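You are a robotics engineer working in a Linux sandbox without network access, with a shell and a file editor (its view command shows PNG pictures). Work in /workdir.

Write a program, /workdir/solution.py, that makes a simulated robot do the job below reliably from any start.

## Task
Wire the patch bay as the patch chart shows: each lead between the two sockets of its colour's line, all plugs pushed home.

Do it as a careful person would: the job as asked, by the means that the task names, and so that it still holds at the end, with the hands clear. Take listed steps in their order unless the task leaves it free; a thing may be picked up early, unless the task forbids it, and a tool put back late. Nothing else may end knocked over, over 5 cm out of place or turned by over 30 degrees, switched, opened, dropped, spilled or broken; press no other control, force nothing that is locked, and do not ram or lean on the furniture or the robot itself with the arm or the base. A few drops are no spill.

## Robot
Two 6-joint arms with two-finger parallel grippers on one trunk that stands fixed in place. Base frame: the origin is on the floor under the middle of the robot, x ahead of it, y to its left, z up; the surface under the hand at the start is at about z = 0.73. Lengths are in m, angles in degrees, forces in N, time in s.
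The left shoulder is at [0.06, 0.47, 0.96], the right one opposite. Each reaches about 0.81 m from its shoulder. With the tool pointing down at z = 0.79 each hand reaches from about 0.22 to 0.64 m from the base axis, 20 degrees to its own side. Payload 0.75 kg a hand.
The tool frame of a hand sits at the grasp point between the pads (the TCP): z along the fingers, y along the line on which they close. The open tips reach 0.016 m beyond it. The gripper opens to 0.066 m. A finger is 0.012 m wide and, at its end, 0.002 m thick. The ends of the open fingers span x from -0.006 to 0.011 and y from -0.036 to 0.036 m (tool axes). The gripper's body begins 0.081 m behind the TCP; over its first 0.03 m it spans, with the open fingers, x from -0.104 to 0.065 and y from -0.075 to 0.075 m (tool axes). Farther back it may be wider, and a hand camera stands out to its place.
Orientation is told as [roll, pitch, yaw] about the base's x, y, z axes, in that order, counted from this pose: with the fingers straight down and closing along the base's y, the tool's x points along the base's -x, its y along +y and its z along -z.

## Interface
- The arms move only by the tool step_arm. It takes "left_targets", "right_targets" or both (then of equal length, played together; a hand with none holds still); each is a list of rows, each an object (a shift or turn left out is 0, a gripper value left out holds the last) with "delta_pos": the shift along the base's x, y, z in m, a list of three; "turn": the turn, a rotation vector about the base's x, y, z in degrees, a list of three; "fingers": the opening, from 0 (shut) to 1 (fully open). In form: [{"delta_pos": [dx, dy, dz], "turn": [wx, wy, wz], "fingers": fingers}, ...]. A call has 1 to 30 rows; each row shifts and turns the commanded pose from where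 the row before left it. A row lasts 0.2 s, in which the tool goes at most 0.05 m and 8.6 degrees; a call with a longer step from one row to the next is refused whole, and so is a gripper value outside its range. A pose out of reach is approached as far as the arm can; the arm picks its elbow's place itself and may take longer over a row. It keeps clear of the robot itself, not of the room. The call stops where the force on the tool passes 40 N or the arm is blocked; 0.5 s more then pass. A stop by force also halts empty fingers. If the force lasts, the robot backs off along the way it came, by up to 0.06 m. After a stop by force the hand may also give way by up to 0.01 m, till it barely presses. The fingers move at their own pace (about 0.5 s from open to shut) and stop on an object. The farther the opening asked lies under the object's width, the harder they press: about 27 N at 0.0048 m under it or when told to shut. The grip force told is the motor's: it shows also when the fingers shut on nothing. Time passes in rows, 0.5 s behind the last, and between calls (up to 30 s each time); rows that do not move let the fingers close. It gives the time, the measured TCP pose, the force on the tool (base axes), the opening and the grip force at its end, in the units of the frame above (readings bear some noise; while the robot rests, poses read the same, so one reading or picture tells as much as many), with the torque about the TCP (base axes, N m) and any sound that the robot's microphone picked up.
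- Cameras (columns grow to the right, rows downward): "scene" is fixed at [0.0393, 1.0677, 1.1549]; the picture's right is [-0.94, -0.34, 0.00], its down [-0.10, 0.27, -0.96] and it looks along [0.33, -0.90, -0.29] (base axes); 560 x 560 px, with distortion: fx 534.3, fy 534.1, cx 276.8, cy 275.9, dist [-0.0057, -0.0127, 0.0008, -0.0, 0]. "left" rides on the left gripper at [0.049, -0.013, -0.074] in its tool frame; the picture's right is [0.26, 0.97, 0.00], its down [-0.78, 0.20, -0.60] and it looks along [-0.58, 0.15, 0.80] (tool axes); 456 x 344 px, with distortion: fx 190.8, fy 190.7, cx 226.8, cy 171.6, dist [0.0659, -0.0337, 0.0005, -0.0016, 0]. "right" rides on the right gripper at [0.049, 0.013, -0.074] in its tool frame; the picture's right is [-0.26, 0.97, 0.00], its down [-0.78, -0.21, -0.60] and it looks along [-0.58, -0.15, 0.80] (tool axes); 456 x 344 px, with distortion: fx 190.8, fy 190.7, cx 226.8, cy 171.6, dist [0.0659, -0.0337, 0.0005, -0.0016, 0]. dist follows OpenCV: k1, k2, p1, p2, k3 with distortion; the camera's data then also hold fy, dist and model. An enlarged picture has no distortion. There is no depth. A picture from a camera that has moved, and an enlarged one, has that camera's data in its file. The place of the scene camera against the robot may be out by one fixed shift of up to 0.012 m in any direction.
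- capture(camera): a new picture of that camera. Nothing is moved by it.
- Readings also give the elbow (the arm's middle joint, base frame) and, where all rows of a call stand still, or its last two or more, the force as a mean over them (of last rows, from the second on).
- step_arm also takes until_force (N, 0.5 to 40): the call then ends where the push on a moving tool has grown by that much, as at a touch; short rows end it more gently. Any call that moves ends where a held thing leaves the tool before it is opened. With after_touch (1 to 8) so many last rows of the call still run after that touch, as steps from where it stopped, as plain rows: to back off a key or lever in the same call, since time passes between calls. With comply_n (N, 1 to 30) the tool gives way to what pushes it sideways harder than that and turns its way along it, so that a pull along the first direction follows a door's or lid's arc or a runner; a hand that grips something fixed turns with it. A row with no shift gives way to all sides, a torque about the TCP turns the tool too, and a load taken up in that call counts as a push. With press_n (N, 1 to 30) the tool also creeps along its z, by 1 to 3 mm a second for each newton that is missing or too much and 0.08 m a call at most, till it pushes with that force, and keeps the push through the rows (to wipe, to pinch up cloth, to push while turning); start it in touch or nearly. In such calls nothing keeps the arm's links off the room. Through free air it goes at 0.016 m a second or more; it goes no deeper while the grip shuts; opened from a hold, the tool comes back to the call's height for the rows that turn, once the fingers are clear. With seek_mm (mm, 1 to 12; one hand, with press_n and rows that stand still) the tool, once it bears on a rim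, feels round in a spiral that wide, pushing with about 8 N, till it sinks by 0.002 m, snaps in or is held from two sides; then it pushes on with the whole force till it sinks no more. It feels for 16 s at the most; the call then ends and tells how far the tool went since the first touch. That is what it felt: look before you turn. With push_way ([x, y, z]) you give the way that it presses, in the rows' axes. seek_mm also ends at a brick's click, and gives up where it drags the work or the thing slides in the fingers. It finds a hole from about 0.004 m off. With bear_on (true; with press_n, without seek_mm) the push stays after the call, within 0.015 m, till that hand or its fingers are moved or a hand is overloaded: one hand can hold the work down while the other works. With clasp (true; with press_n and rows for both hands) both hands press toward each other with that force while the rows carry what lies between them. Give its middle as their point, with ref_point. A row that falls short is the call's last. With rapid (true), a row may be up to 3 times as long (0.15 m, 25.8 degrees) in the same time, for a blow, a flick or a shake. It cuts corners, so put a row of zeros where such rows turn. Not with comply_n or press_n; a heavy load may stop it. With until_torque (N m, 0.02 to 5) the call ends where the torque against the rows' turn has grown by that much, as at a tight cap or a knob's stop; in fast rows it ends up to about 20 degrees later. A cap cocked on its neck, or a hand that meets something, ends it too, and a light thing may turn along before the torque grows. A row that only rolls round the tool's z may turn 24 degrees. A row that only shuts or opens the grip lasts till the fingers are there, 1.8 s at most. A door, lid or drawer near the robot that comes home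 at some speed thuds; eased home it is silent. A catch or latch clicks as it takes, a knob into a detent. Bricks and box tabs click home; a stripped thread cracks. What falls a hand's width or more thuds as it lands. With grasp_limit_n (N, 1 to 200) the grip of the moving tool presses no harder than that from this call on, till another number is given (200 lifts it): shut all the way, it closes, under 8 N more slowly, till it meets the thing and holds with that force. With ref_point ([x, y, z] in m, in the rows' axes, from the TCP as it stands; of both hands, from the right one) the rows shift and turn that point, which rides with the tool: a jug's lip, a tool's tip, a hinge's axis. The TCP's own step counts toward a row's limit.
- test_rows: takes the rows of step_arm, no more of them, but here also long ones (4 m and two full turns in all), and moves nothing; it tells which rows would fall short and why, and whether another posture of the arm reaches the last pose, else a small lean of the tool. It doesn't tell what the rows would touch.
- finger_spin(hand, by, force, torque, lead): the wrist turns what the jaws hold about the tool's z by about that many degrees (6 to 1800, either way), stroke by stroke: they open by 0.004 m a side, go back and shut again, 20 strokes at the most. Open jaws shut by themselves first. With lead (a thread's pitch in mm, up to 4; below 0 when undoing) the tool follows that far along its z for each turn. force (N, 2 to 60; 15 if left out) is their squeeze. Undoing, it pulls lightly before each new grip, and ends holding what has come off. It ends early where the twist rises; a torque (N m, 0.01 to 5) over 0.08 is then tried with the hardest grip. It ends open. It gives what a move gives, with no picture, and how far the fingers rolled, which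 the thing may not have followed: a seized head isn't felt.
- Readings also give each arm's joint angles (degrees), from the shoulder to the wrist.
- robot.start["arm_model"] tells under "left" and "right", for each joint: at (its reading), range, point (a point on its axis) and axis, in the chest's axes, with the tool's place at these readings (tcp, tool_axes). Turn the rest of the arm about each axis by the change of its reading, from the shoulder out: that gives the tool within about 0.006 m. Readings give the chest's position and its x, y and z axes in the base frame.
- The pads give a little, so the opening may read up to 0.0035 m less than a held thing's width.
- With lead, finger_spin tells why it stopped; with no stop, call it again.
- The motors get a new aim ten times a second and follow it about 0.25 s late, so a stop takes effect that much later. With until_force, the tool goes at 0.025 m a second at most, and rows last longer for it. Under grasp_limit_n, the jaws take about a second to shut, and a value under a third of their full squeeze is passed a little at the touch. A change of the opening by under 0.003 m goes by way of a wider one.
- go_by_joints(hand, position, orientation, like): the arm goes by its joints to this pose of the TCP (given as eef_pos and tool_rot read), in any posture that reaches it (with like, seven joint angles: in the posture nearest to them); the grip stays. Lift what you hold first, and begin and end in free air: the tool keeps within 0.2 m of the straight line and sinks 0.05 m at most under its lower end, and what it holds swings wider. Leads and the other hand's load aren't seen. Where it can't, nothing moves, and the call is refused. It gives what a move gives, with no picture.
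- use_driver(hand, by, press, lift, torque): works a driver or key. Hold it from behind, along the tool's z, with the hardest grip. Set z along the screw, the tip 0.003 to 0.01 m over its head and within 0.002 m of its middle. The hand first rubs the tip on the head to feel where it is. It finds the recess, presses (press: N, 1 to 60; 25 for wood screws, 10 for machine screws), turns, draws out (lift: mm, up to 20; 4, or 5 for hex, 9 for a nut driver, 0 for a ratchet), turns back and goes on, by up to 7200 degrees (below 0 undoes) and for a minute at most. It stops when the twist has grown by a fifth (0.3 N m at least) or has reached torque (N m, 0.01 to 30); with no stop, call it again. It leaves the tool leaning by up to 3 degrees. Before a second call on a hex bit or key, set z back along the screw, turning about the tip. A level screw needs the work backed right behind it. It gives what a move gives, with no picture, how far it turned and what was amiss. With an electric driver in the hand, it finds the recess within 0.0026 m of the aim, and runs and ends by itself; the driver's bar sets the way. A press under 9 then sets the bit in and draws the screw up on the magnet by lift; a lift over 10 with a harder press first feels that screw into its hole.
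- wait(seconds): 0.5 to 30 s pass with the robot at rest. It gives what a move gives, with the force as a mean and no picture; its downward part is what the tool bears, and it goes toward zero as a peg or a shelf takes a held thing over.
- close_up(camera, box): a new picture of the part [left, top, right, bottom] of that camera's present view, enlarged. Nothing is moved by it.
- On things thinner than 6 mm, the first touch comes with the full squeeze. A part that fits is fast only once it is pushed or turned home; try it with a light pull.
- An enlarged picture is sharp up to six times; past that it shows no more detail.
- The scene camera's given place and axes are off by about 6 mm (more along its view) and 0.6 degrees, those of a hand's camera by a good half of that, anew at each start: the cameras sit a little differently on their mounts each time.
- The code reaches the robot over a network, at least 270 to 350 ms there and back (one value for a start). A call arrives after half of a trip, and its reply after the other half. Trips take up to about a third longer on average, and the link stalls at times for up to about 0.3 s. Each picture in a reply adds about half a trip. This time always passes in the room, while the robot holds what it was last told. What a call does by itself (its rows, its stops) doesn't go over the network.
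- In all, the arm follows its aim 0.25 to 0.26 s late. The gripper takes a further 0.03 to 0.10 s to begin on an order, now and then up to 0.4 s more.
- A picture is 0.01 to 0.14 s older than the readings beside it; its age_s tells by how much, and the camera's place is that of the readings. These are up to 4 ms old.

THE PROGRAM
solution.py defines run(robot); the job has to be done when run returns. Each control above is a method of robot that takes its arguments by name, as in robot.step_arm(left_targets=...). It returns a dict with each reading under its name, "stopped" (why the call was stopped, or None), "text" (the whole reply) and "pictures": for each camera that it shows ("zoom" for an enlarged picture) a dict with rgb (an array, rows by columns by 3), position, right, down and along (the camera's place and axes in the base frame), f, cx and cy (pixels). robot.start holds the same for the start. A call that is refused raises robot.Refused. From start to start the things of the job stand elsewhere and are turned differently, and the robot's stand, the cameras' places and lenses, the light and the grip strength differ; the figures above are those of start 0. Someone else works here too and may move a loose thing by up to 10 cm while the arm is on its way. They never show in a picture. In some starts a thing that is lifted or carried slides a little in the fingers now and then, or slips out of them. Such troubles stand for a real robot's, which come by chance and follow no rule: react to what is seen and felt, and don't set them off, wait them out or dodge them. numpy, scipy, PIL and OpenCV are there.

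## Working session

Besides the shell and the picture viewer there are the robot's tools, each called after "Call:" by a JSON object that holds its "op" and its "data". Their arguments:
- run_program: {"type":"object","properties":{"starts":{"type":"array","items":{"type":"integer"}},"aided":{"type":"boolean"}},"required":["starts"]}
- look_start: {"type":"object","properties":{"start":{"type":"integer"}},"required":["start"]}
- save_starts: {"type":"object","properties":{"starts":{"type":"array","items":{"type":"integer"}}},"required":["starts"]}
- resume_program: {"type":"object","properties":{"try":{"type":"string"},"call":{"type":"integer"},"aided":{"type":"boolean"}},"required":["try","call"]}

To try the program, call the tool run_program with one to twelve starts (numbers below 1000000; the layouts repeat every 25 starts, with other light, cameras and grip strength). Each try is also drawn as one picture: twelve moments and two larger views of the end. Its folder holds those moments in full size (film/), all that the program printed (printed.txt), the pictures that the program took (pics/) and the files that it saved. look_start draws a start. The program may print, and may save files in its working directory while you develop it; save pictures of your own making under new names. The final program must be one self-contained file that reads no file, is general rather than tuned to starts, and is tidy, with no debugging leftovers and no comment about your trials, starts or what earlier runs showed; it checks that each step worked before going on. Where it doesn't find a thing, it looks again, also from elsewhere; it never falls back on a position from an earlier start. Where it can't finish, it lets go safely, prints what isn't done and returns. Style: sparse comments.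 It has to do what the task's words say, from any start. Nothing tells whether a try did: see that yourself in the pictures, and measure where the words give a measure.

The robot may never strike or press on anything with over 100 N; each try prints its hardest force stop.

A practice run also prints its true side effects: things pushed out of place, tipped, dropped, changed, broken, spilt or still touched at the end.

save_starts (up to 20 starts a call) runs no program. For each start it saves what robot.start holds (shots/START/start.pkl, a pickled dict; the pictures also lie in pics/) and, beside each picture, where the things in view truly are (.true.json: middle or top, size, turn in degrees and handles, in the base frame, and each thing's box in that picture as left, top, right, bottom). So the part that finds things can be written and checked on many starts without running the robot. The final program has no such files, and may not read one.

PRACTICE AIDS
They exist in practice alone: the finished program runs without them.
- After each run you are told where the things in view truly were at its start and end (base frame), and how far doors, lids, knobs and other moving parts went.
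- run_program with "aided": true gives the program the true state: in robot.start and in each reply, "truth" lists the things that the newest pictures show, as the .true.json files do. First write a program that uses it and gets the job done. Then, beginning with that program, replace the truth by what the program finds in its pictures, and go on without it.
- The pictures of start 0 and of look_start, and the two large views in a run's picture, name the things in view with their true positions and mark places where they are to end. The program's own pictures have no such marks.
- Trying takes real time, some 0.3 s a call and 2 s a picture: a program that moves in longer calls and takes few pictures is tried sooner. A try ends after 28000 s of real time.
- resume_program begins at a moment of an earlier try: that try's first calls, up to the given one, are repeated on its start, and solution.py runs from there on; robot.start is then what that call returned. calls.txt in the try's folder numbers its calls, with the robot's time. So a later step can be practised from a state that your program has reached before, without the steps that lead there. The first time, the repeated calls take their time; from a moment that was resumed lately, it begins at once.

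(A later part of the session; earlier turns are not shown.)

```bash
cd /workdir; cat src/j_job.py
```

```text
# ---------------------------------------------------------------- the job

class Job(Hands):
    """Fills the lower row from the outside in, then the upper row in the reverse order.

    Meanwhile each lead's loose plug waits on the side of its upper socket, fanned out so that it lies free,
    and the leads that are not yet due lie out of the way.
    """

    STEPS, PATIENCE = 90, 9

    def __init__(self, robot):
        super().__init__(robot)
        self.lines, self.sides, self.spreads, self.order = {}, {}, {}, []
        self.laid, self.failed, self.hands_for = [], [], {}
        self.setbacks = collections.Counter()

    def plan(self, lines):
        self.lines = lines
        self.sides = {colour: int(np.sign(SOCKETS[upper, 1])) for colour, (_, upper) in lines.items()}
        depths = {colour: round(-self.sides[colour] * SOCKETS[lower, 1], 3) for colour, (lower, _) in lines.items()}
        self.order = sorted(lines, key=lambda colour: (depths[colour], self.sides[colour]))
        self.spreads = dict.fromkeys(lines, 58)
        for side in (1, -1):
            outer = [colour for colour in self.order if self.sides[colour] == side and depths[colour] < 0]
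            self.spreads.update(zip(outer, 52 + 12.5 * len(outer) * np.linspace(-1, 1, len(outer))))
        note('calibrated', errors=[a.errors for a in self.arms], place=self.bay.place, white=[a.white for a in self.arms], chart=self.room.chart, lines=self.lines)

    def seated(self, colour, socket):
        return Plug(colour, (HOME - TIP) * X, X, 1).moved(self.bay.mouth(socket))

    def anchor(self, colour):
        """The lead's plugged end, or None."""
        return next((self.seated(colour, socket) for socket in self.lines[colour] if socket in self.room.filled), None)

    def due(self, colour):
        return next(socket for socket in self.lines[colour] if socket not in self.room.filled)

    def berth(self, colour):
        """Where the lead's loose plug is to wait."""
        return mate_of(self.seated(colour, self.lines[colour][0]), self.sides[colour], self.spreads[colour])

    def hanging(self, arm, held):
        """The tool's poses that hang the other plug over its berth and let its tip touch down, or None."""
        spot = self.berth(held.colour).at(TIP + 0.03)
        ahead = heading(self.seated(held.colour, self.lines[held.colour][0]).at(-0.07) - spot)
        for nearer, (tilt, droop, drop), turn in itertools.product((0, 0.03, 0.06), HANGS, range(0, 151, 30)):
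            yaw = ahead + turn * self.sides[held.colour]
            centre = spot + nearer * level(ahead) + droop * level(yaw)
            poses = [carrying(held, centre + (drop + rise) * Z, yaw, tilt=tilt) for rise in (0.045, -0.015)]
            if all(self.can(arm, T) for T in poses):
                return poses
        return None

    def takers(self, colour):
        """The hands that can plug this lead into the socket that is due."""
        held, socket = nominal_hold(colour), self.due(colour)
        if socket not in self.hands_for:
            arms = [arm for arm in self.arms if self.way_in(arm, held, socket)]
            self.hands_for[socket] = [arm for arm in arms if self.anchor(colour) or self.hanging(arm, held)] or arms
        return self.hands_for[socket]

    def failures(self, plug):
        return [grip for grip in self.failed
                if grip.plug.colour == plug.colour and np.linalg.norm(grip.plug.centre - plug.centre) < 0.02]

    def loose(self, colour):
        """The lead's loose plugs; looks again from elsewhere if need be."""
        anchor = self.anchor(colour)
        near = anchor and self.table.trace(anchor).path[-1]
        for _ in itertools.chain([None], self.search(near)):
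            plugs = self.table.plugs(colour)[:3]
            log('plugs', colour, [(p.centre[:2] - self.bay.place[:2], round(heading(p.axis)), round(float(p.score), 2)) for p in plugs])
            if any(len(self.failures(plug)) < 2 for plug in plugs):
                break
        return plugs

    def cable(self, colour):
        cables = [cable for cable in map(self.table.trace, self.table.plugs(colour)[:2]) if cable.score > 0.4]
        return max(cables, key=lambda cable: cable.score, default=None)

    def topmost(self, cable):
        """The free lead that has to be lifted before this one; itself if none lies on it."""
        others = [self.cable(colour) for colour in self.order if colour != cable.colour and not self.anchor(colour)]
        for other in filter(None, others * 2):
            if other is not cable and self.table.lies_on(other, cable):
                log('covered', cable.colour, 'by', other.colour)
                cable = other
        return cable

    def grips(self, plug):
        takers, failures = self.takers(plug.colour), self.failures(plug)
        crowding = 40 * self.table.clutter(footprints(plug, -0.003, 0.009, 0.0185), plug.colour) + 60 * (0.85 - plug.score)
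        for arm, pitch in itertools.product(self.arms, (22, 15, 30, 0, -15)):
            way = arm in takers and pitch > 0 and self.way_in(arm, nominal_hold(None, pitch), self.due(plug.colour))
            for roll in (0, -10, 10, -20, 20, -30, 30):
                G = grasp_pose(plug, pitch, roll)
                if self.can(arm, G, GAPE, 0.004, 2) and self.can(arm, raised(G, 0.03), GAPE, 0.004, 1):
                    direct = bool(way) and abs(roll) < 25
                    cost = (crowding + 0.7 * abs(roll) + 0.5 * abs(pitch - 22) + max(12 - arm.margin(G), 0)
                            + 500 * max(0.025 - self.room.clearance(G, GAPE), 0) + (way[0] / 2 if direct else 60)
                            + sum(20 + 20 * (g.arm is arm and (g.pitch, g.roll) == (pitch, roll)) for g in failures))
                    yield Grip(cost, arm, plug, pitch, roll, direct)

    def best_grip(self, plugs):
        return min((grip for plug in plugs for grip in self.grips(plug)), key=lambda grip: grip.cost, default=None)

    # ---- moving leads

    def moved(self, colour):
        self.failed = [grip for grip in self.failed if grip.plug.colour != colour]
        self.laid = [other for other in self.laid if other != colour] + [colour] * bool(self.anchor(colour))

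    def is_ready(self, colour, bend, yaw):
        """Whether a lead laid down so can be gripped by the plug that turns it to its side."""
        centre = bend + SPAN * level(yaw) - 0.022 * self.sides[colour] * level(yaw + 90) + (RADIUS - CORD) * Z
        return self.handy(Plug(colour, centre, level(yaw), 1), self.takers(colour))

    def in_reach(self, arm, bend, yaw):
        return any(self.can(arm, pinch_pose(bend, yaw + turn, pitch), PINCH, 0.015, 8)
                   for turn in (90, -90) for pitch in (0, 15))

    def bend_pinches(self, cable):
        return self.pinches(cable, LENGTH / 2 + np.arange(-0.07, 0.071, 0.01), LENGTH / 2)

    def lifting(self, pinch, cable):
        """The poses that lift a pinched lead till it hangs free, or None."""
        slack = cable.path[[0, -1]].mean(0) - pinch.point
        for lean in (0, 0.15, 0.3, 0.45, 0.6):
            up = Z + lean * pinch.arm.sign * Y
            way = [pinch_pose(pinch.point + share * slack + z * up, pinch.yaw, pinch.pitch) for share, z in LIFTING]
            way = [T for T in way[:-1] if self.can(pinch.arm, T, PINCH, 0.008)] + [self.over_middle(way[-1])]
            if abs(pinch.run - LENGTH / 2) < 0.035 and self.flows(pinch.arm, way):
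                return way
        return None

    def laying(self, pinch, cable, bed):
        """The poses that bring a pinched lead to a bed, or None."""
        turn = wrapped(pinch.yaw - heading(cable.path[[0, -1]].mean(0) - cable.path[len(cable.path) // 2]))
        turn = np.sign(turn) * np.clip(abs(turn), 50, 130)
        if bed.move == "drag":
            stages = [(pinch.point, pinch.yaw - turn, 0.018)]
            stages += [(*dragged(cable, bed.bend, share), 0.018) for share in (0.25, 0.5, 0.75, 0.95)]
        else:
            trail = TRAIL * (bed.move == "trail")
            stages = [(bed.bend + (trail + distance) * level(bed.yaw), bed.yaw, z) for distance, z in LAYING]
            stages += [(bed.bend + 0.01 * level(bed.yaw), bed.yaw, 0.018)] * bool(trail)
        stages.append((bed.bend, bed.yaw, 0.006))
        for pitch in [pinch.pitch] + [pinch.pitch + 15] * (bed.move == "trail" and pinch.pitch < 15):
            way = [pinch_pose(point + z * Z, yaw + turn, pitch) for point, yaw, z in stages]
            if bed.move != "drag":
                way.insert(0, self.over_middle(way[0]))
            if self.flows(pinch.arm, way[::-1]):
                return way
        return None

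    def shift(self, cable, beds, penalty, least=400):
        """Moves a free lead by its bend to the best of these beds; tells whether there is a way."""
        beds, best, tried = sorted(beds, key=lambda bed: bed.cost), None, set()
        extra = functools.cache(lambda k: penalty(beds[k].bend, beds[k].yaw))
        for pinch in self.bend_pinches(cable):
            kind = pinch.arm, pinch.flip, pinch.pitch
            if kind in tried:
                continue
            tried.add(kind)
            up = self.lifting(pinch, cable)
            for k, bed in enumerate(beds):
                cost = pinch.cost + bed.cost
                if cost >= least:
                    break
                if (up or bed.move == "drag") and pinch.arm.sign * bed.bend[1] > -0.12 and cost + extra(k) < least:
                    down = self.laying(pinch, cable, bed)
                    if down:
                        least, best = cost + extra(k), (pinch, bed, up, down)
        if best is None:
            log('TROUBLE', cable.colour, 'cannot be moved')
            return False
        pinch, bed, up, down = best
        log('=====', cable.colour, bed.move, 'to', pinch.arm.side, round(pinch.cost), pinch.flip, pinch.pitch, round(bed.cost), round(least - bed.cost - pinch.cost), np.array([bed.bend[0] - self.room.edge, bed.bend[1] - self.room.middle[1]]), round(bed.yaw))
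        note('shift', colour=cable.colour, path=cable.path, bend=bed.bend, yaw=bed.yaw, move=bed.move)
        down = self.laying(self.pinch_up(cable.colour, pinch), cable, bed) or down
        if bed.move != "drag":
            self.travel(pinch.arm, *up[1:], *down[:2], step=0.025)
            self.rig.call("wait", seconds=1.5)
        self.lay(pinch.arm, down[1 if bed.move == "drag" else 2:])
        self.moved(cable.colour)
        return True

    def beds_aside(self, cable):
        return sum((self.table.beds(cable, move, True) for move in ("drag", "trail", "lift")), [])

    def store(self, cable, least=400):
        """Moves a lead to a lane. One that is due late has to wait on its own side, and is passed over if need be."""
        colour, side = cable.colour, self.sides[cable.colour]
        late, keeper = self.order.index(colour) > 2, self.arms[side < 0]
        near = [pinch for pinch in self.bend_pinches(cable) if pinch.arm is keeper and pinch.cost < 25]
        if late and len(self.laid) < 2 and not near and side * cable.path[:, 1].mean() < 0.05 and self.allowed(colour, "pass"):
            if self.shift(cable, self.table.beds(cable, "lift", False), lambda *bed: 1000 * (not self.in_reach(keeper, *bed))):
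                return True

        def penalty(bend, yaw):
            if late and side * (bend[1] - self.room.middle[1]) < 0:
                return 80
            return 15 * (late and not self.is_ready(colour, bend, yaw))

        return self.shift(cable, self.beds_aside(cable), penalty, least)

    def lay_ready(self, cable):
        beds = self.beds_aside(cable) + self.table.beds(cable, "lift", False)
        return self.shift(cable, beds, lambda bend, yaw: 150 * (not self.is_ready(cable.colour, bend, yaw)))

    def tug(self, colour):
        """Draws a plugged lead by its cable onto the open table."""
        anchor, side = self.anchor(colour), self.sides[colour]
        for pinch in self.pinches(self.table.trace(anchor), np.arange(0.13, 0.245, 0.01), 0.22)[:40]:
            radius = min(0.68 * pinch.run, np.linalg.norm(pinch.point - anchor.at(TAIL)) + 0.03)
            for bearing, tangent in itertools.product((125, 145), (80, 110, 50, 140)):
                spot = np.r_[(anchor.at(TAIL) + radius * level(side * bearing))[:2], TABLE + 0.008]
                turn = wrapped(side * tangent + pinch.flip - pinch.yaw)
                way = [pinch_pose(pinch.point + share * (spot - pinch.point) + z * Z, pinch.yaw + share * turn, pinch.pitch)
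                       for share, z in ((0, 0.02), (0.15, 0.06), (0.5, 0.07), (0.9, 0.06), (1, 0))]
                if self.flows(pinch.arm, way):
                    log('=====', colour, 'tug', pinch.arm.side, round(pinch.cost), pinch.run, pinch.flip, pinch.pitch, bearing, turn)
                    self.pinch_up(colour, pinch)
                    self.lay(pinch.arm, way[1:])
                    return self.moved(colour)
        raise Trouble(f"the {colour} lead is out of reach")

    def set_down(self, arm, takers):
        """Lays the held plug on bare table where its cable leaves it be and one of these hands can grip it well."""
        colour, now = arm.held.colour, arm.held.moved(arm.tool)
        x, y, yaws = lattice(np.arange(-0.19, -0.05, 0.01), np.arange(-0.45, 0.46, 0.01), np.arange(-180, 180, 15)).T
        centres, axes = np.c_[x, y, 0 * x] + self.room.middle + RADIUS * Z, level(yaws)

        def off(plug):
            return np.linalg.norm(centres - plug.centre, axis=1) + 0.04 * np.linalg.norm(axes - plug.axis, axis=1)

        anchor = self.anchor(colour)
        costs = 100 * off(now) + 500 * np.maximum(self.room.edge + 0.04 - (centres - SPAN * axes)[:, 0], 0)
        if anchor:
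            costs = 300 * np.min([off(mate_of(anchor, hand, spread)) + 0.04 * (hand != self.sides[colour])
                                  for hand in (1, -1) for spread in range(15, 91, 15)], 0)
            costs += (600 if self.pending()[0] == 0 else 100) * off(self.berth(colour))
            costs += 1000 * (np.linalg.norm(centres - 0.06 * axes - anchor.at(TAIL), axis=1) > 0.2)
        costs += 1000 * (arm.sign * centres[:, 1] < -0.12)
        costs += 1000 * np.all([taker.sign * centres[:, 1] < -0.08 for taker in takers], 0)
        near = np.argsort(costs)[:8000]
        centres, axes, costs = centres[near], axes[near], costs[near] + self.table.berths(colour, centres[near], axes[near])
        tried = collections.Counter()
        for k in np.argsort(costs)[:(costs < 1000).sum()]:
            cell = *(centres[k, :2] // 0.04), *axes[k]
            tried[cell] += 1
            if tried[cell] > 3:
                continue
            spot = Plug(colour, centres[k], axes[k], 1)
            poses = (setting_down(arm.held, spot, roll) for roll in (0, -10, 10))
            T = next((T for T in poses if self.can(arm, T) and self.can(arm, raised(T, 0.045), margin=1)), None)
            if T is not None and self.handy(spot, takers):
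                log('set down', round(costs[k]), spot.centre - self.bay.place[:3], round(heading(spot.axis)))
                note('landing', mate=vars(spot))
                self.carry(arm, raised(T, 0.045))
                arm.move(T, step=0.012)
                self.let_go(arm)
                return self.moved(colour)
        raise Trouble(f"there is no room to lay the {colour} plug down")

    def plug_in(self, arm, roll):
        colour, socket = arm.held.colour, self.due(arm.held.colour)
        insertion = Insertion(arm, self.bay, arm.held, socket, roll)
        goal = insertion.pose(-30, 0, 35)
        hanging = not self.anchor(colour) and self.hanging(arm, arm.held)
        if hanging:
            note('landing', mate=vars(self.berth(colour)))
            now = arm.held.moved(arm.tool)
            lift = self.over_middle(carrying(arm.held, [*now.centre[:2], TABLE + 0.34], heading(now.axis)))
            self.travel(arm, *[lift] * bool(self.can(arm, lift)), hanging[0], step=0.03)
            self.travel(arm, hanging[1], goal, step=0.025)
        else:
            self.carry(arm, goal)
        self.drive(insertion, lambda: insertion.run(by_feel=self.setbacks[colour] >= 1))
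        try:
            self.secure(arm, colour, socket, roll, insertion.snapped)
        finally:
            self.moved(colour)
        self.setbacks[colour] = 0

    def take(self, grip, plug_in=True):
        """Picks up a loose plug and plugs it in, or else lays it where that can be done."""
        arm, colour = grip.arm, grip.plug.colour
        log('=====', colour, self.due(colour) if plug_in else 'fan', arm.side, round(grip.cost), grip.pitch, grip.roll)
        note('step', colour=colour, sock=self.due(colour), side=arm.side, plug=vars(grip.plug))
        self.failed.append(grip)
        self.pick(grip)
        way = plug_in and firm(arm.held) and self.way_in(arm, arm.held, self.due(colour))
        log('way', way)
        if way:
            self.plug_in(arm, way[1])
        else:
            self.setbacks[colour] += 0.5 * plug_in
            self.set_down(arm, self.takers(colour))

    # ---- deciding

    def start_lead(self, colour):
        """Plugs a free lead in by the plug that turns it to its side, or lays it ready for that."""
        plugs = self.loose(colour)
        if not plugs:
            raise Trouble(f"the {colour} lead was not found")
        cable = self.cable(colour)
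        top = cable and self.topmost(cable)
        if top is not cable and self.allowed(colour, top.colour, "uncover", tries=1) and self.store(top, 120):
            return
        sure = [plug for plug in plugs[:2] if plug.score > min(0.55, plugs[0].score - 0.1)]
        proper = [plug for plug in sure if self.table.trace(plug).hand == self.sides[colour]]
        grip = self.best_grip(proper)
        log('proper', len(proper), grip and (grip.arm.side, round(grip.cost), grip.direct))
        if not (grip and grip.direct and grip.cost < 50):
            self.chores[colour, "ready"] += 1
            if cable and self.chores[colour, "ready"] % 4 and self.lay_ready(cable):
                return
            grip = grip or self.best_grip(plugs)
        if grip is None:
            raise Trouble(f"the {colour} lead is out of reach")
        self.take(grip)

    def finish_lead(self, colour, plug_in=True):
        grip = self.best_grip(self.loose(colour))
        if grip and grip.cost < 110 and len(self.failures(grip.plug)) < 3:
            return self.take(grip, plug_in)
        self.setbacks[colour] += 0.5
        try:
            self.tug(colour)
        finally:
            self.failed = [g for g in self.failed if g.plug.colour != colour]

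    def astray(self, colour):
        """Whether a lead's loose plug lies far from its berth, or in the way of the next one."""
        offs = [plug.centre - self.berth(colour).centre for plug in self.table.plugs(colour)]
        log('berth', colour, [off[:2] * 1000 for off in offs])
        return not any(off[0] > -0.02 and np.linalg.norm(off) < 0.06 for off in offs)

    def in_the_way(self, cable):
        """How urgently a lead has to be moved: out of the work area, or where it lies across the lanes."""
        tips = cable.path[[0, -1]] + (TIP - TAIL) * unit(cable.path[[0, -1]] - cable.path[[2, -3]])
        x, y, _ = (cable.path - [self.room.edge, self.room.middle[1], 0]).T
        askew = not self.laid and ((x < LANES[2]) & (np.abs(y) > 0.33)).any() and np.abs(x[:, None] - LANES).max(0).min() > 0.055
        return max(self.room.work_area(np.r_[cable.path, tips]).max(), 0.04 * askew)

    def tidy(self, due, *later):
        """Does one thing that clears the way for the lower row; tells whether there was any."""
        stage = len(self.laid)
        self.room.spare_side = 0 if stage else -self.sides[due]
        if later and stage and self.astray(self.laid[-1]) and self.allowed(self.laid[-1], "fan"):
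            self.finish_lead(self.laid[-1], plug_in=False)
            return True
        waiting = [colour for colour in later if not self.anchor(colour)]
        if not all(map(self.cable, waiting)) and self.allowed("search", stage, tries=2):
            any(all(map(self.cable, waiting)) for _ in self.search())
        cables = filter(None, map(self.cable, waiting))
        for cable in sorted(filter(self.in_the_way, cables), key=lambda cable: -np.abs(cable.path[:, 1] - self.room.middle[1]).max()):
            top, tries = self.topmost(cable), 4 if self.in_the_way(cable) == 1 else 1
            if self.allowed(cable.colour, top.colour, stage, tries=tries) and self.store(top):
                return True
        return False

    def pending(self):
        """The row that is due, and its leads, the most pressing first."""
        for row, order in enumerate((self.order, self.laid[::-1])):
            leads = [colour for colour in order
                     if self.lines[colour][row] not in self.room.filled and self.setbacks[colour] < self.PATIENCE]
            if leads:
                return row, sorted(leads, key=lambda colour: leads.index(colour) + 0.2 * self.setbacks[colour])
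        return None, []

    def inspect(self, sockets):
        """Looks again at plugs that may have come loose."""
        self.rig.sounds.clear()
        for socket in sockets:
            colour = self.room.filled[socket]
            ways = {arm: self.way_in(arm, nominal_hold(colour), socket) for arm in self.arms}
            for arm in sorted(filter(ways.get, ways), key=ways.get)[:1]:
                with self.safely():
                    T = insertion_pose(nominal_hold(colour), self.bay.mouth(socket), ways[arm][1], -0.005 * X)
                    self.travel(arm, raised(T, 0.06), fingers=OPEN)
                    self.secure(arm, colour, socket, ways[arm][1], socket in self.home)

    @contextlib.contextmanager
    def safely(self, colour=None):
        """Counts a failed step against its lead and frees the hands."""
        try:
            yield
        except Exception:
            log('TROUBLE', _tb.format_exc(limit=-1).strip().split('\n')[-1])
            if 'Trouble' not in _tb.format_exc().strip().split('\n')[-1]: log(_tb.format_exc())  # dev
            self.setbacks[colour] += 1
            for arm in self.arms:
                self.recover(arm)
            if self.lines:
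                with contextlib.suppress(Trouble):
                    self.check_bay()

    def recover(self, arm):
        with contextlib.suppress(Trouble):
            if arm.held is not None and arm.opening > 0.008:
                self.set_down(arm, self.arms)
        with contextlib.suppress(Trouble):
            if 0.0008 < arm.opening < 0.015 and arm.tool[2, 3] > TABLE + 0.06:
                self.travel(arm, self.over_middle(shifted(arm.tool, (TABLE + 0.06 - arm.tool[2, 3]) * Z)), step=0.02)
        with contextlib.suppress(Trouble):
            if arm.opening < 0.015 or arm.tool[2, 3] < TABLE + 0.03:
                self.let_go(arm)
        arm.held = None

    def review(self):
        """Looks at the whole panel, and closely at each plug in doubt; tells whether that has left work to do."""
        empty = []
        with self.safely():
            empty = self.check_bay()
        self.inspect([socket for socket in self.room.filled if socket in empty or socket not in self.home])
        return bool(self.pending()[1])

    def wire(self):
        for _ in range(self.STEPS):
            if "pop" in self.rig.sounds:
                self.inspect(sorted(self.room.filled))
            if not self.pending()[1] and not self.review():
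                break
            row, leads = self.pending()
            if _REC.t > LIMIT: break  # dev
            tidied = True
            with self.safely():
                self.overlook()
                tidied = row == 0 and self.tidy(*leads)
            if not tidied:
                with self.safely(leads[0]):
                    (self.finish_lead if self.anchor(leads[0]) else self.start_lead)(leads[0])

    def report(self):
        """Takes the hands clear and prints what is not done."""
        if self.bay.place is not None:
            with self.safely():
                self.withdraw()
        undone = [f"{colour} to socket {socket % 8 + 1} of the {('lower', 'upper')[socket // 8]} row"
                  for colour, sockets in self.lines.items() for socket in sockets if socket not in self.home]
        if undone or not self.lines:
            print("Not done:", "; ".join(undone) or "the bay or its chart could not be made out")


def run(robot):
    job = Job(robot)
    for _ in range(2):
        if not job.lines:
            with job.safely():
                job.plan(job.get_bearings())
    if job.lines:
        job.wire()
    job.report()
```

```bash
cd /workdir; cat src/a_arm.py
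```

```text
"""Wires a patch bay as its chart shows: lower row first, then the upper row."""
import collections
import contextlib
import functools
import itertools
import re

import cv2
import numpy as np
from scipy.optimize import least_squares
from scipy.spatial.transform import Rotation

X, Y, Z = np.eye(3)
DEG = np.pi / 180
TABLE = 0.73
OPEN = 0.066
DOWN = np.diag([-1.0, 1.0, -1.0])


class Trouble(Exception):
    """A step did not work."""


def unit(v):
    return v / np.linalg.norm(v, axis=-1, keepdims=True)


def rot(v):
    return cv2.Rodrigues(np.asarray(v, float))[0]


def rotvec(R):
    return Rotation.from_matrix(R).as_rotvec()


def pose(R, p):
    T = np.eye(4)
    T[:3, :3], T[:3, 3] = R, p
    return T


def inv(T):
    return pose(T[:3, :3].T, -T[:3, :3].T @ T[:3, 3])


def apply(T, p):
    return np.asarray(p) @ T[:3, :3].T + T[:3, 3]


def shifted(T, d):
    return pose(T[:3, :3], T[:3, 3] + d)


def aimed(yaw=0.0, pitch=0.0, roll=0.0):
    """Tool facing yaw, its fingers swung forward by pitch and to the left by roll (degrees)."""
    return rot(Z * yaw * DEG) @ rot(X * roll * DEG) @ rot(-Y * pitch * DEG) @ DOWN


def heading(v):
    return np.arctan2(v[1], v[0]) / DEG


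def wrapped(angle):
    return (angle + 180) % 360 - 180


def level(yaw):
    """Level directions with these headings."""
    yaw = np.multiply(yaw, DEG)
    return np.stack([np.cos(yaw), np.sin(yaw), 0 * yaw], -1)


def lattice(*axes):
    return np.array(list(itertools.product(*axes)), float)


# ---------------------------------------------------------------- arms

class Arm:
    """Kinematics of one arm, the errors of its readings, and its motion."""

    JOINTS = [0, 1, 3, 4, 5, 6]
    PLAY = np.array([0.27, 0.58, 0.40, 0.05, 0.05, 0.03]) * DEG
    STIFFNESS = np.array([50.0, 150, 190, 60, 100, 50])
    # Spread of the errors: joint zeros, bending under weight, turn and shift of the camera.
    SPREAD = np.r_[np.array([1, 0.7, 0.7, 2.5, 1.5, 2.5]) * DEG, np.array([1, 1.5, 4, 4]) * DEG,
                   [0.35 * DEG] * 3, [0.003] * 3]

    def __init__(self, rig, side):
        self.rig, self.side = rig, side
        self.sign = 1 if side == "left" else -1
        model = rig.state["arm_model"][side]
        chest = np.array(rig.state["chest position"])
        self.axes = unit(np.array(model["axis"])[self.JOINTS])
        self.points = np.array(model["point"])[self.JOINTS] + chest
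        self.at = np.array(model["at"])[self.JOINTS] * DEG
        self.limits = np.array(model["range"])[self.JOINTS] * DEG
        self.home = pose(rot(rotvec(np.array(model["tool_axes"]).T)), model["tcp"] + chest)
        self.wrist = apply(inv(self.home), self.points[4])
        self.shoulder = self.points[1]
        picture = rig.state["pictures"][side]
        self.lens = {k: v for k, v in picture.items() if k != "rgb"}
        self.size = picture["rgb"].shape[1::-1]
        self.mount = inv(self.home) @ camera_pose(picture)
        self.errors = np.zeros(len(self.SPREAD))
        self.white, self.levels = np.full(3, 160.0), []
        self.q, self.aim, self.doubt = self.at.copy(), self.at.copy(), 1.0
        self.held = None

    @property
    def opening(self):
        return float(self.read("opening"))

    def read(self, name):
        return np.array(self.rig.state[f"{self.side}_{name}"])

    def chain(self, q):
        """Joint axes, points on them and the tool's pose."""
        R, t = np.eye(3), np.zeros(3)
        axes, points = np.empty((6, 3)), np.empty((6, 3))
        for j, (a, p) in enumerate(zip(self.axes, self.points)):
            axes[j], points[j] = R @ a, R @ p + t
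            R = R @ rot(a * (q[j] - self.at[j]))
            t = points[j] - R @ p
        return axes, points, pose(R, t) @ self.home

    def fk(self, q):
        return self.chain(q)[2]

    def levers(self, q):
        axes, points, T = self.chain(q)
        r = apply(T, [0, 0, -0.12]) - points
        return r[:, 0] * axes[:, 1] - r[:, 1] * axes[:, 0]

    def bend(self, levers, errors):
        return errors[:6] + np.r_[0, errors[6:10], 0] * levers

    def true(self, q):
        return self.fk(q + self.bend(self.levers(q), self.errors))

    @property
    def tool(self):
        return self.true(self.q)

    def eye(self, errors=None):
        """The camera's pose in the tool frame."""
        e = self.errors if errors is None else errors
        return pose(self.mount[:3, :3] @ rot(e[10:13]), self.mount[:3, 3] + e[13:16])

    @property
    def squint(self):
        """Millimetres by which the camera sits too far out, so that the nearer finger hides more."""
        return max(1000 * abs(self.eye()[1, 3]) - 13, 0)

    def ik(self, T):
        """Joint angles with the elbow up and the wrist bent down, or None."""
        w = apply(T, self.wrist) - self.shoulder
        upper, fore = self.points[2] - self.shoulder, self.points[4] - self.points[2]
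        a, b, c = (np.linalg.norm(v) for v in (upper, fore, w))
        if not abs(a - b) + 0.02 < c < a + b - 1e-4:
            return None
        out = np.cross(self.axes[1], Z)
        rise = np.arctan2(w[2], np.hypot(*w[:2]))
        d1 = np.arctan2(upper[2], upper @ out) - rise - np.arccos((a * a + c * c - b * b) / (2 * a * c))
        d2 = np.arctan2(fore[2], fore @ out) - rise + np.arccos((b * b + c * c - a * a) / (2 * b * c)) - d1
        q = self.at + [(heading(w) - heading(out)) * DEG * self.axes[0][2], d1, d2, 0, 0, 0]
        q[3:5] = 0
        axes, _, straight = self.chain(q)
        ahead, side = straight[:3, 2], axes[4]
        z = T[:3, 2]
        q[4] = np.arccos(np.clip(ahead @ z, -1, 1))
        hinge = np.cross(ahead, z)
        q[3] = np.arctan2(np.cross(side, hinge) @ axes[3], side @ hinge)
        axes, _, near = self.chain(q)
        q[5] += np.arctan2(np.cross(near[:3, 0], T[:3, 0]) @ axes[5], near[:3, 0] @ T[:3, 0])
        return self.refine((q + np.pi) % (2 * np.pi) - np.pi, T, 1)

    def refine(self, q, T, steps=3):
        for _ in range(steps):
            axes, points, now = self.chain(q)
            J = np.c_[np.cross(axes, now[:3, 3] - points), 0.2 * axes].T
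            miss = np.r_[T[:3, 3] - now[:3, 3], 0.2 * rotvec(T[:3, :3] @ now[:3, :3].T)]
            q = q + np.linalg.solve(J.T @ J + 1e-7 * np.eye(6), J.T @ miss)
        return q

    def solve(self, T):
        """Joint readings at which the tool truly has this pose, or None."""
        q = self.ik(T)
        if q is None:
            return None
        return q - self.bend(self.levers(q - self.errors[:6]), self.errors)

    def margin(self, T):
        """Degrees left to the nearest joint stop or singular posture."""
        q = self.solve(T)
        if q is None:
            return -90.0
        room = np.minimum(q - self.limits[:, 0], self.limits[:, 1] - q) / DEG
        return min(room.min() - 3, (q[2] / DEG - 30) / 2, q[4] / DEG - 10, 100 - abs(q[3]) / DEG)

    def update(self):
        R = Rotation.from_euler("xyz", self.read("tool_rot"), degrees=True).as_matrix() @ DOWN
        q = self.read("joint angles")[self.JOINTS] * DEG
        self.q = self.refine(q, pose(R, self.read("eef_pos")), 2)

    def plan(self, start, targets, step, turn):
        """Joint readings, row by row, along straight lines through the targets."""
        path = [start]
        for T in targets:
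            q0, q1 = path[-1], self.solve(T)
            if q1 is None:
                raise Trouble(f"the {self.side} hand cannot reach {T[:3, 3].round(3)}")
            A, B = self.fk(q0), self.fk(q1)
            angle = max(np.linalg.norm(rotvec(B[:3, :3] @ A[:3, :3].T)), 0.7 * np.abs(q1 - q0).max()) / DEG
            n = int(max(np.linalg.norm(B[:3, 3] - A[:3, 3]) / step, angle / turn)) + 1
            for t in np.arange(1, n + 1) / n:
                q = q0 + t * (q1 - q0)
                if angle < 60:
                    R = rot(t * rotvec(B[:3, :3] @ A[:3, :3].T)) @ A[:3, :3]
                else:
                    R = self.fk(q)[:3, :3]
                line = self.ik(pose(R, A[:3, 3] + t * (B[:3, 3] - A[:3, 3])))
                good = line is not None and line[2] > 24 * DEG and np.abs(line - q).max() < 60 * DEG
                path.append(line if good else q)
        return path

    def aims(self, path):
        """Commands that lead the joints along a path, taking up their friction play as they reverse."""
        play, aims = np.clip(self.aim - path[0], -self.PLAY, self.PLAY), []
        for q0, q1 in zip(path, path[1:]):
            play = np.clip(play + 8 * (q1 - q0), -self.PLAY, self.PLAY)
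            aims.append(q1 + play)
        return aims

    def steer(self, aims, fingers=None, **options):
        rows, poses = [], [self.fk(q) for q in [self.aim, *aims]]
        for A, B in zip(poses, poses[1:]):
            shift, turn = B[:3, 3] - A[:3, 3], rotvec(B[:3, :3] @ A[:3, :3].T) / DEG
            n = int(max(np.linalg.norm(shift) / 0.049, np.linalg.norm(turn) / 8.5)) + 1
            rows += [{"delta_pos": (shift / n).tolist(), "turn": (turn / n).tolist()} for _ in range(n)]
        if fingers is not None:
            rows[0]["fingers"] = min(fingers / OPEN, 1.0)
        self.aim = aims[-1]
        return self.send(rows, **options)

    def send(self, rows, **options):
        for k in range(0, len(rows), 30):
            reply = self.rig.call("step_arm", **{self.side + "_targets": rows[k:k + 30]}, **options)
            if reply["stopped"]:
                self.aim, self.doubt = self.q.copy(), 1.0
                break
        return reply

    def move(self, *targets, step=0.035, turn=7.5, **options):
        """A move through free air, from which the arm learns how its joints trail their commands."""
        path = self.plan(self.q, targets, step, turn)
        aims = self.aims(path)
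        reply = self.steer(aims, **options)
        if not reply["stopped"]:
            lag, span = self.aim - self.q, np.abs(path[-1] - path[0]).max()
            play = aims[-1] - path[-1] if span > 5 * DEG else np.clip(lag, -self.PLAY, self.PLAY)
            # The wrist strays anew with every move, so only a part of its miss is worth correcting.
            self.doubt += 0.02 + (span / (15 * DEG)) ** 2
            self.aim = self.q + play + (lag - play) * np.r_[0, 0, 0, 1, 1, 1] / (1 + self.doubt)
            self.doubt /= 1 + self.doubt
        return reply

    def haul(self, *targets, **options):
        """A move with a lead in the fingers, which is taken back if the lead is caught somewhere."""
        start = self.tool
        stopped = self.move(*targets, **options)["stopped"]
        miss = np.linalg.norm((self.tool - targets[-1])[:3, 3])
        if miss > 0.016: log('haul miss', miss * 1000, self.read('force'))  # dev
        if stopped or miss > 0.035 or miss > 0.012 and np.linalg.norm(self.read("force")) > 26:
            if not stopped:
                self.move(*targets[-2::-1], start, **options)
            raise Trouble(f"the {self.side} hand was held back")

    def give(self, point, force):
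        """How far the joints yield when this point of the tool exerts a force."""
        axes, points, T = self.chain(self.q)
        return np.cross(axes, apply(T, point) - points) @ force / self.STIFFNESS

    def grip(self, width, limit=200):
        return self.send([{"fingers": min(width / OPEN, 1.0)}], grasp_limit_n=limit)


# ---------------------------------------------------------------- pictures

def camera_pose(picture):
    R = np.array([picture["right"], picture["down"], picture["along"]]).T
    return pose(rot(rotvec(R)), picture["position"])


class View:
    """A picture of a hand camera, with the arm's posture when it was taken."""

    def __init__(self, arm, picture):
        self.arm, self.rgb, self.lens = arm, picture["rgb"], picture
        # The arm may have settled a little since its last reading.
        read = arm.fk(arm.q)
        self.q = arm.q = arm.refine(arm.q, shifted(read, picture["position"] - (read @ arm.mount)[:3, 3]), 1)
        self.levers = arm.levers(self.q)
        self.swing = inv(arm.fk(self.q) @ arm.mount) @ camera_pose(picture)
        self.place()

    def place(self):
        self.pose = self.arm.true(self.q) @ self.arm.eye() @ self.swing
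        self.in_tool = self.arm.eye() @ pose(self.swing[:3, :3], 0)
        self.tool = self.pose @ inv(self.in_tool)

    def shades(self):
        return shades(self)

    def soft(self):
        return cv2.GaussianBlur(np.sqrt(self.rgb.astype(np.float32) + 5), (0, 0), 0.8)

    def project(self, points, camera=None):
        return pixels(self.lens, apply(inv(self.pose if camera is None else camera), points))

    def rays(self, px):
        """Directions in the camera's frame."""
        lens = self.lens
        K = np.array([[lens["f"], 0, lens["cx"]], [0, lens.get("fy", lens["f"]), lens["cy"]], [0, 0, 1]])
        xy = cv2.undistortPoints(np.reshape(px, (-1, 1, 2)).astype(float), K, lens.get("dist"))[:, 0]
        return unit(np.c_[xy, np.ones(len(xy))])

    def inside(self, px, margin=0):
        h, w = self.rgb.shape[:2]
        return ((px >= margin) & (px <= [w - 1 - margin, h - 1 - margin])).all(-1)


def pixels(lens, c):
    z = np.maximum(c[..., 2], 1e-3)
    x, y = c[..., 0] / z, c[..., 1] / z
    if lens.get("dist") is not None:
        k1, k2, p1, p2, k3 = lens["dist"]
        r2 = np.minimum(x * x + y * y, 3.0)
        g = 1 + r2 * (k1 + r2 * (k2 + r2 * k3))
        x, y = x * g + 2 * p1 * x * y + p2 * (r2 + 2 * x * x), y * g + p1 * (r2 + 2 * y * y) + 2 * p2 * x * y
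    return np.stack([lens["f"] * x + lens["cx"], lens.get("fy", lens["f"]) * y + lens["cy"]], -1)


def sample(image, px):
    px = np.asarray(px, np.float32)
    grid = px.reshape(-1, px.shape[-2], 2)
    out = cv2.remap(image, grid[..., 0], grid[..., 1], cv2.INTER_LINEAR, borderMode=cv2.BORDER_REPLICATE)
    return out.reshape(px.shape[:-1] + image.shape[2:])


class Rig:
    """The robot and its latest readings."""

    def __init__(self, robot):
        self.robot, self.state = robot, dict(robot.start)
        self.arms = [Arm(self, "left"), Arm(self, "right")]
        self.sounds = []

    def call(self, name, **arguments):
        reply = getattr(self.robot, name)(**arguments)
        self.sounds += re.findall("snap|pop", reply.get("heard") or "")
        if "left_eef_pos" in reply:
            self.state.update(reply)
            for arm in self.arms:
                arm.update()
        return reply

    def look(self, arm, points=None, border=8):
        """The whole view, or a close-up round these points."""
        if points is None:
            return View(arm, self.call("capture", camera=arm.side)["pictures"][arm.side])
        px = pixels(arm.lens, apply(inv(arm.tool @ arm.eye()), points))
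        size = np.array(arm.size)
        low, high = np.clip(px.min(0) - border, 0, size), np.clip(px.max(0) + border, 0, size)
        span = size * np.clip(((high - low) / size).max(), 1 / 6, 1)
        corner = np.clip((low + high - span) / 2, 0, size - span)
        box = [int(round(v)) for v in (*corner, *(corner + span))]
        return View(arm, self.call("close_up", camera=arm.side, box=box)["pictures"]["zoom"])
```

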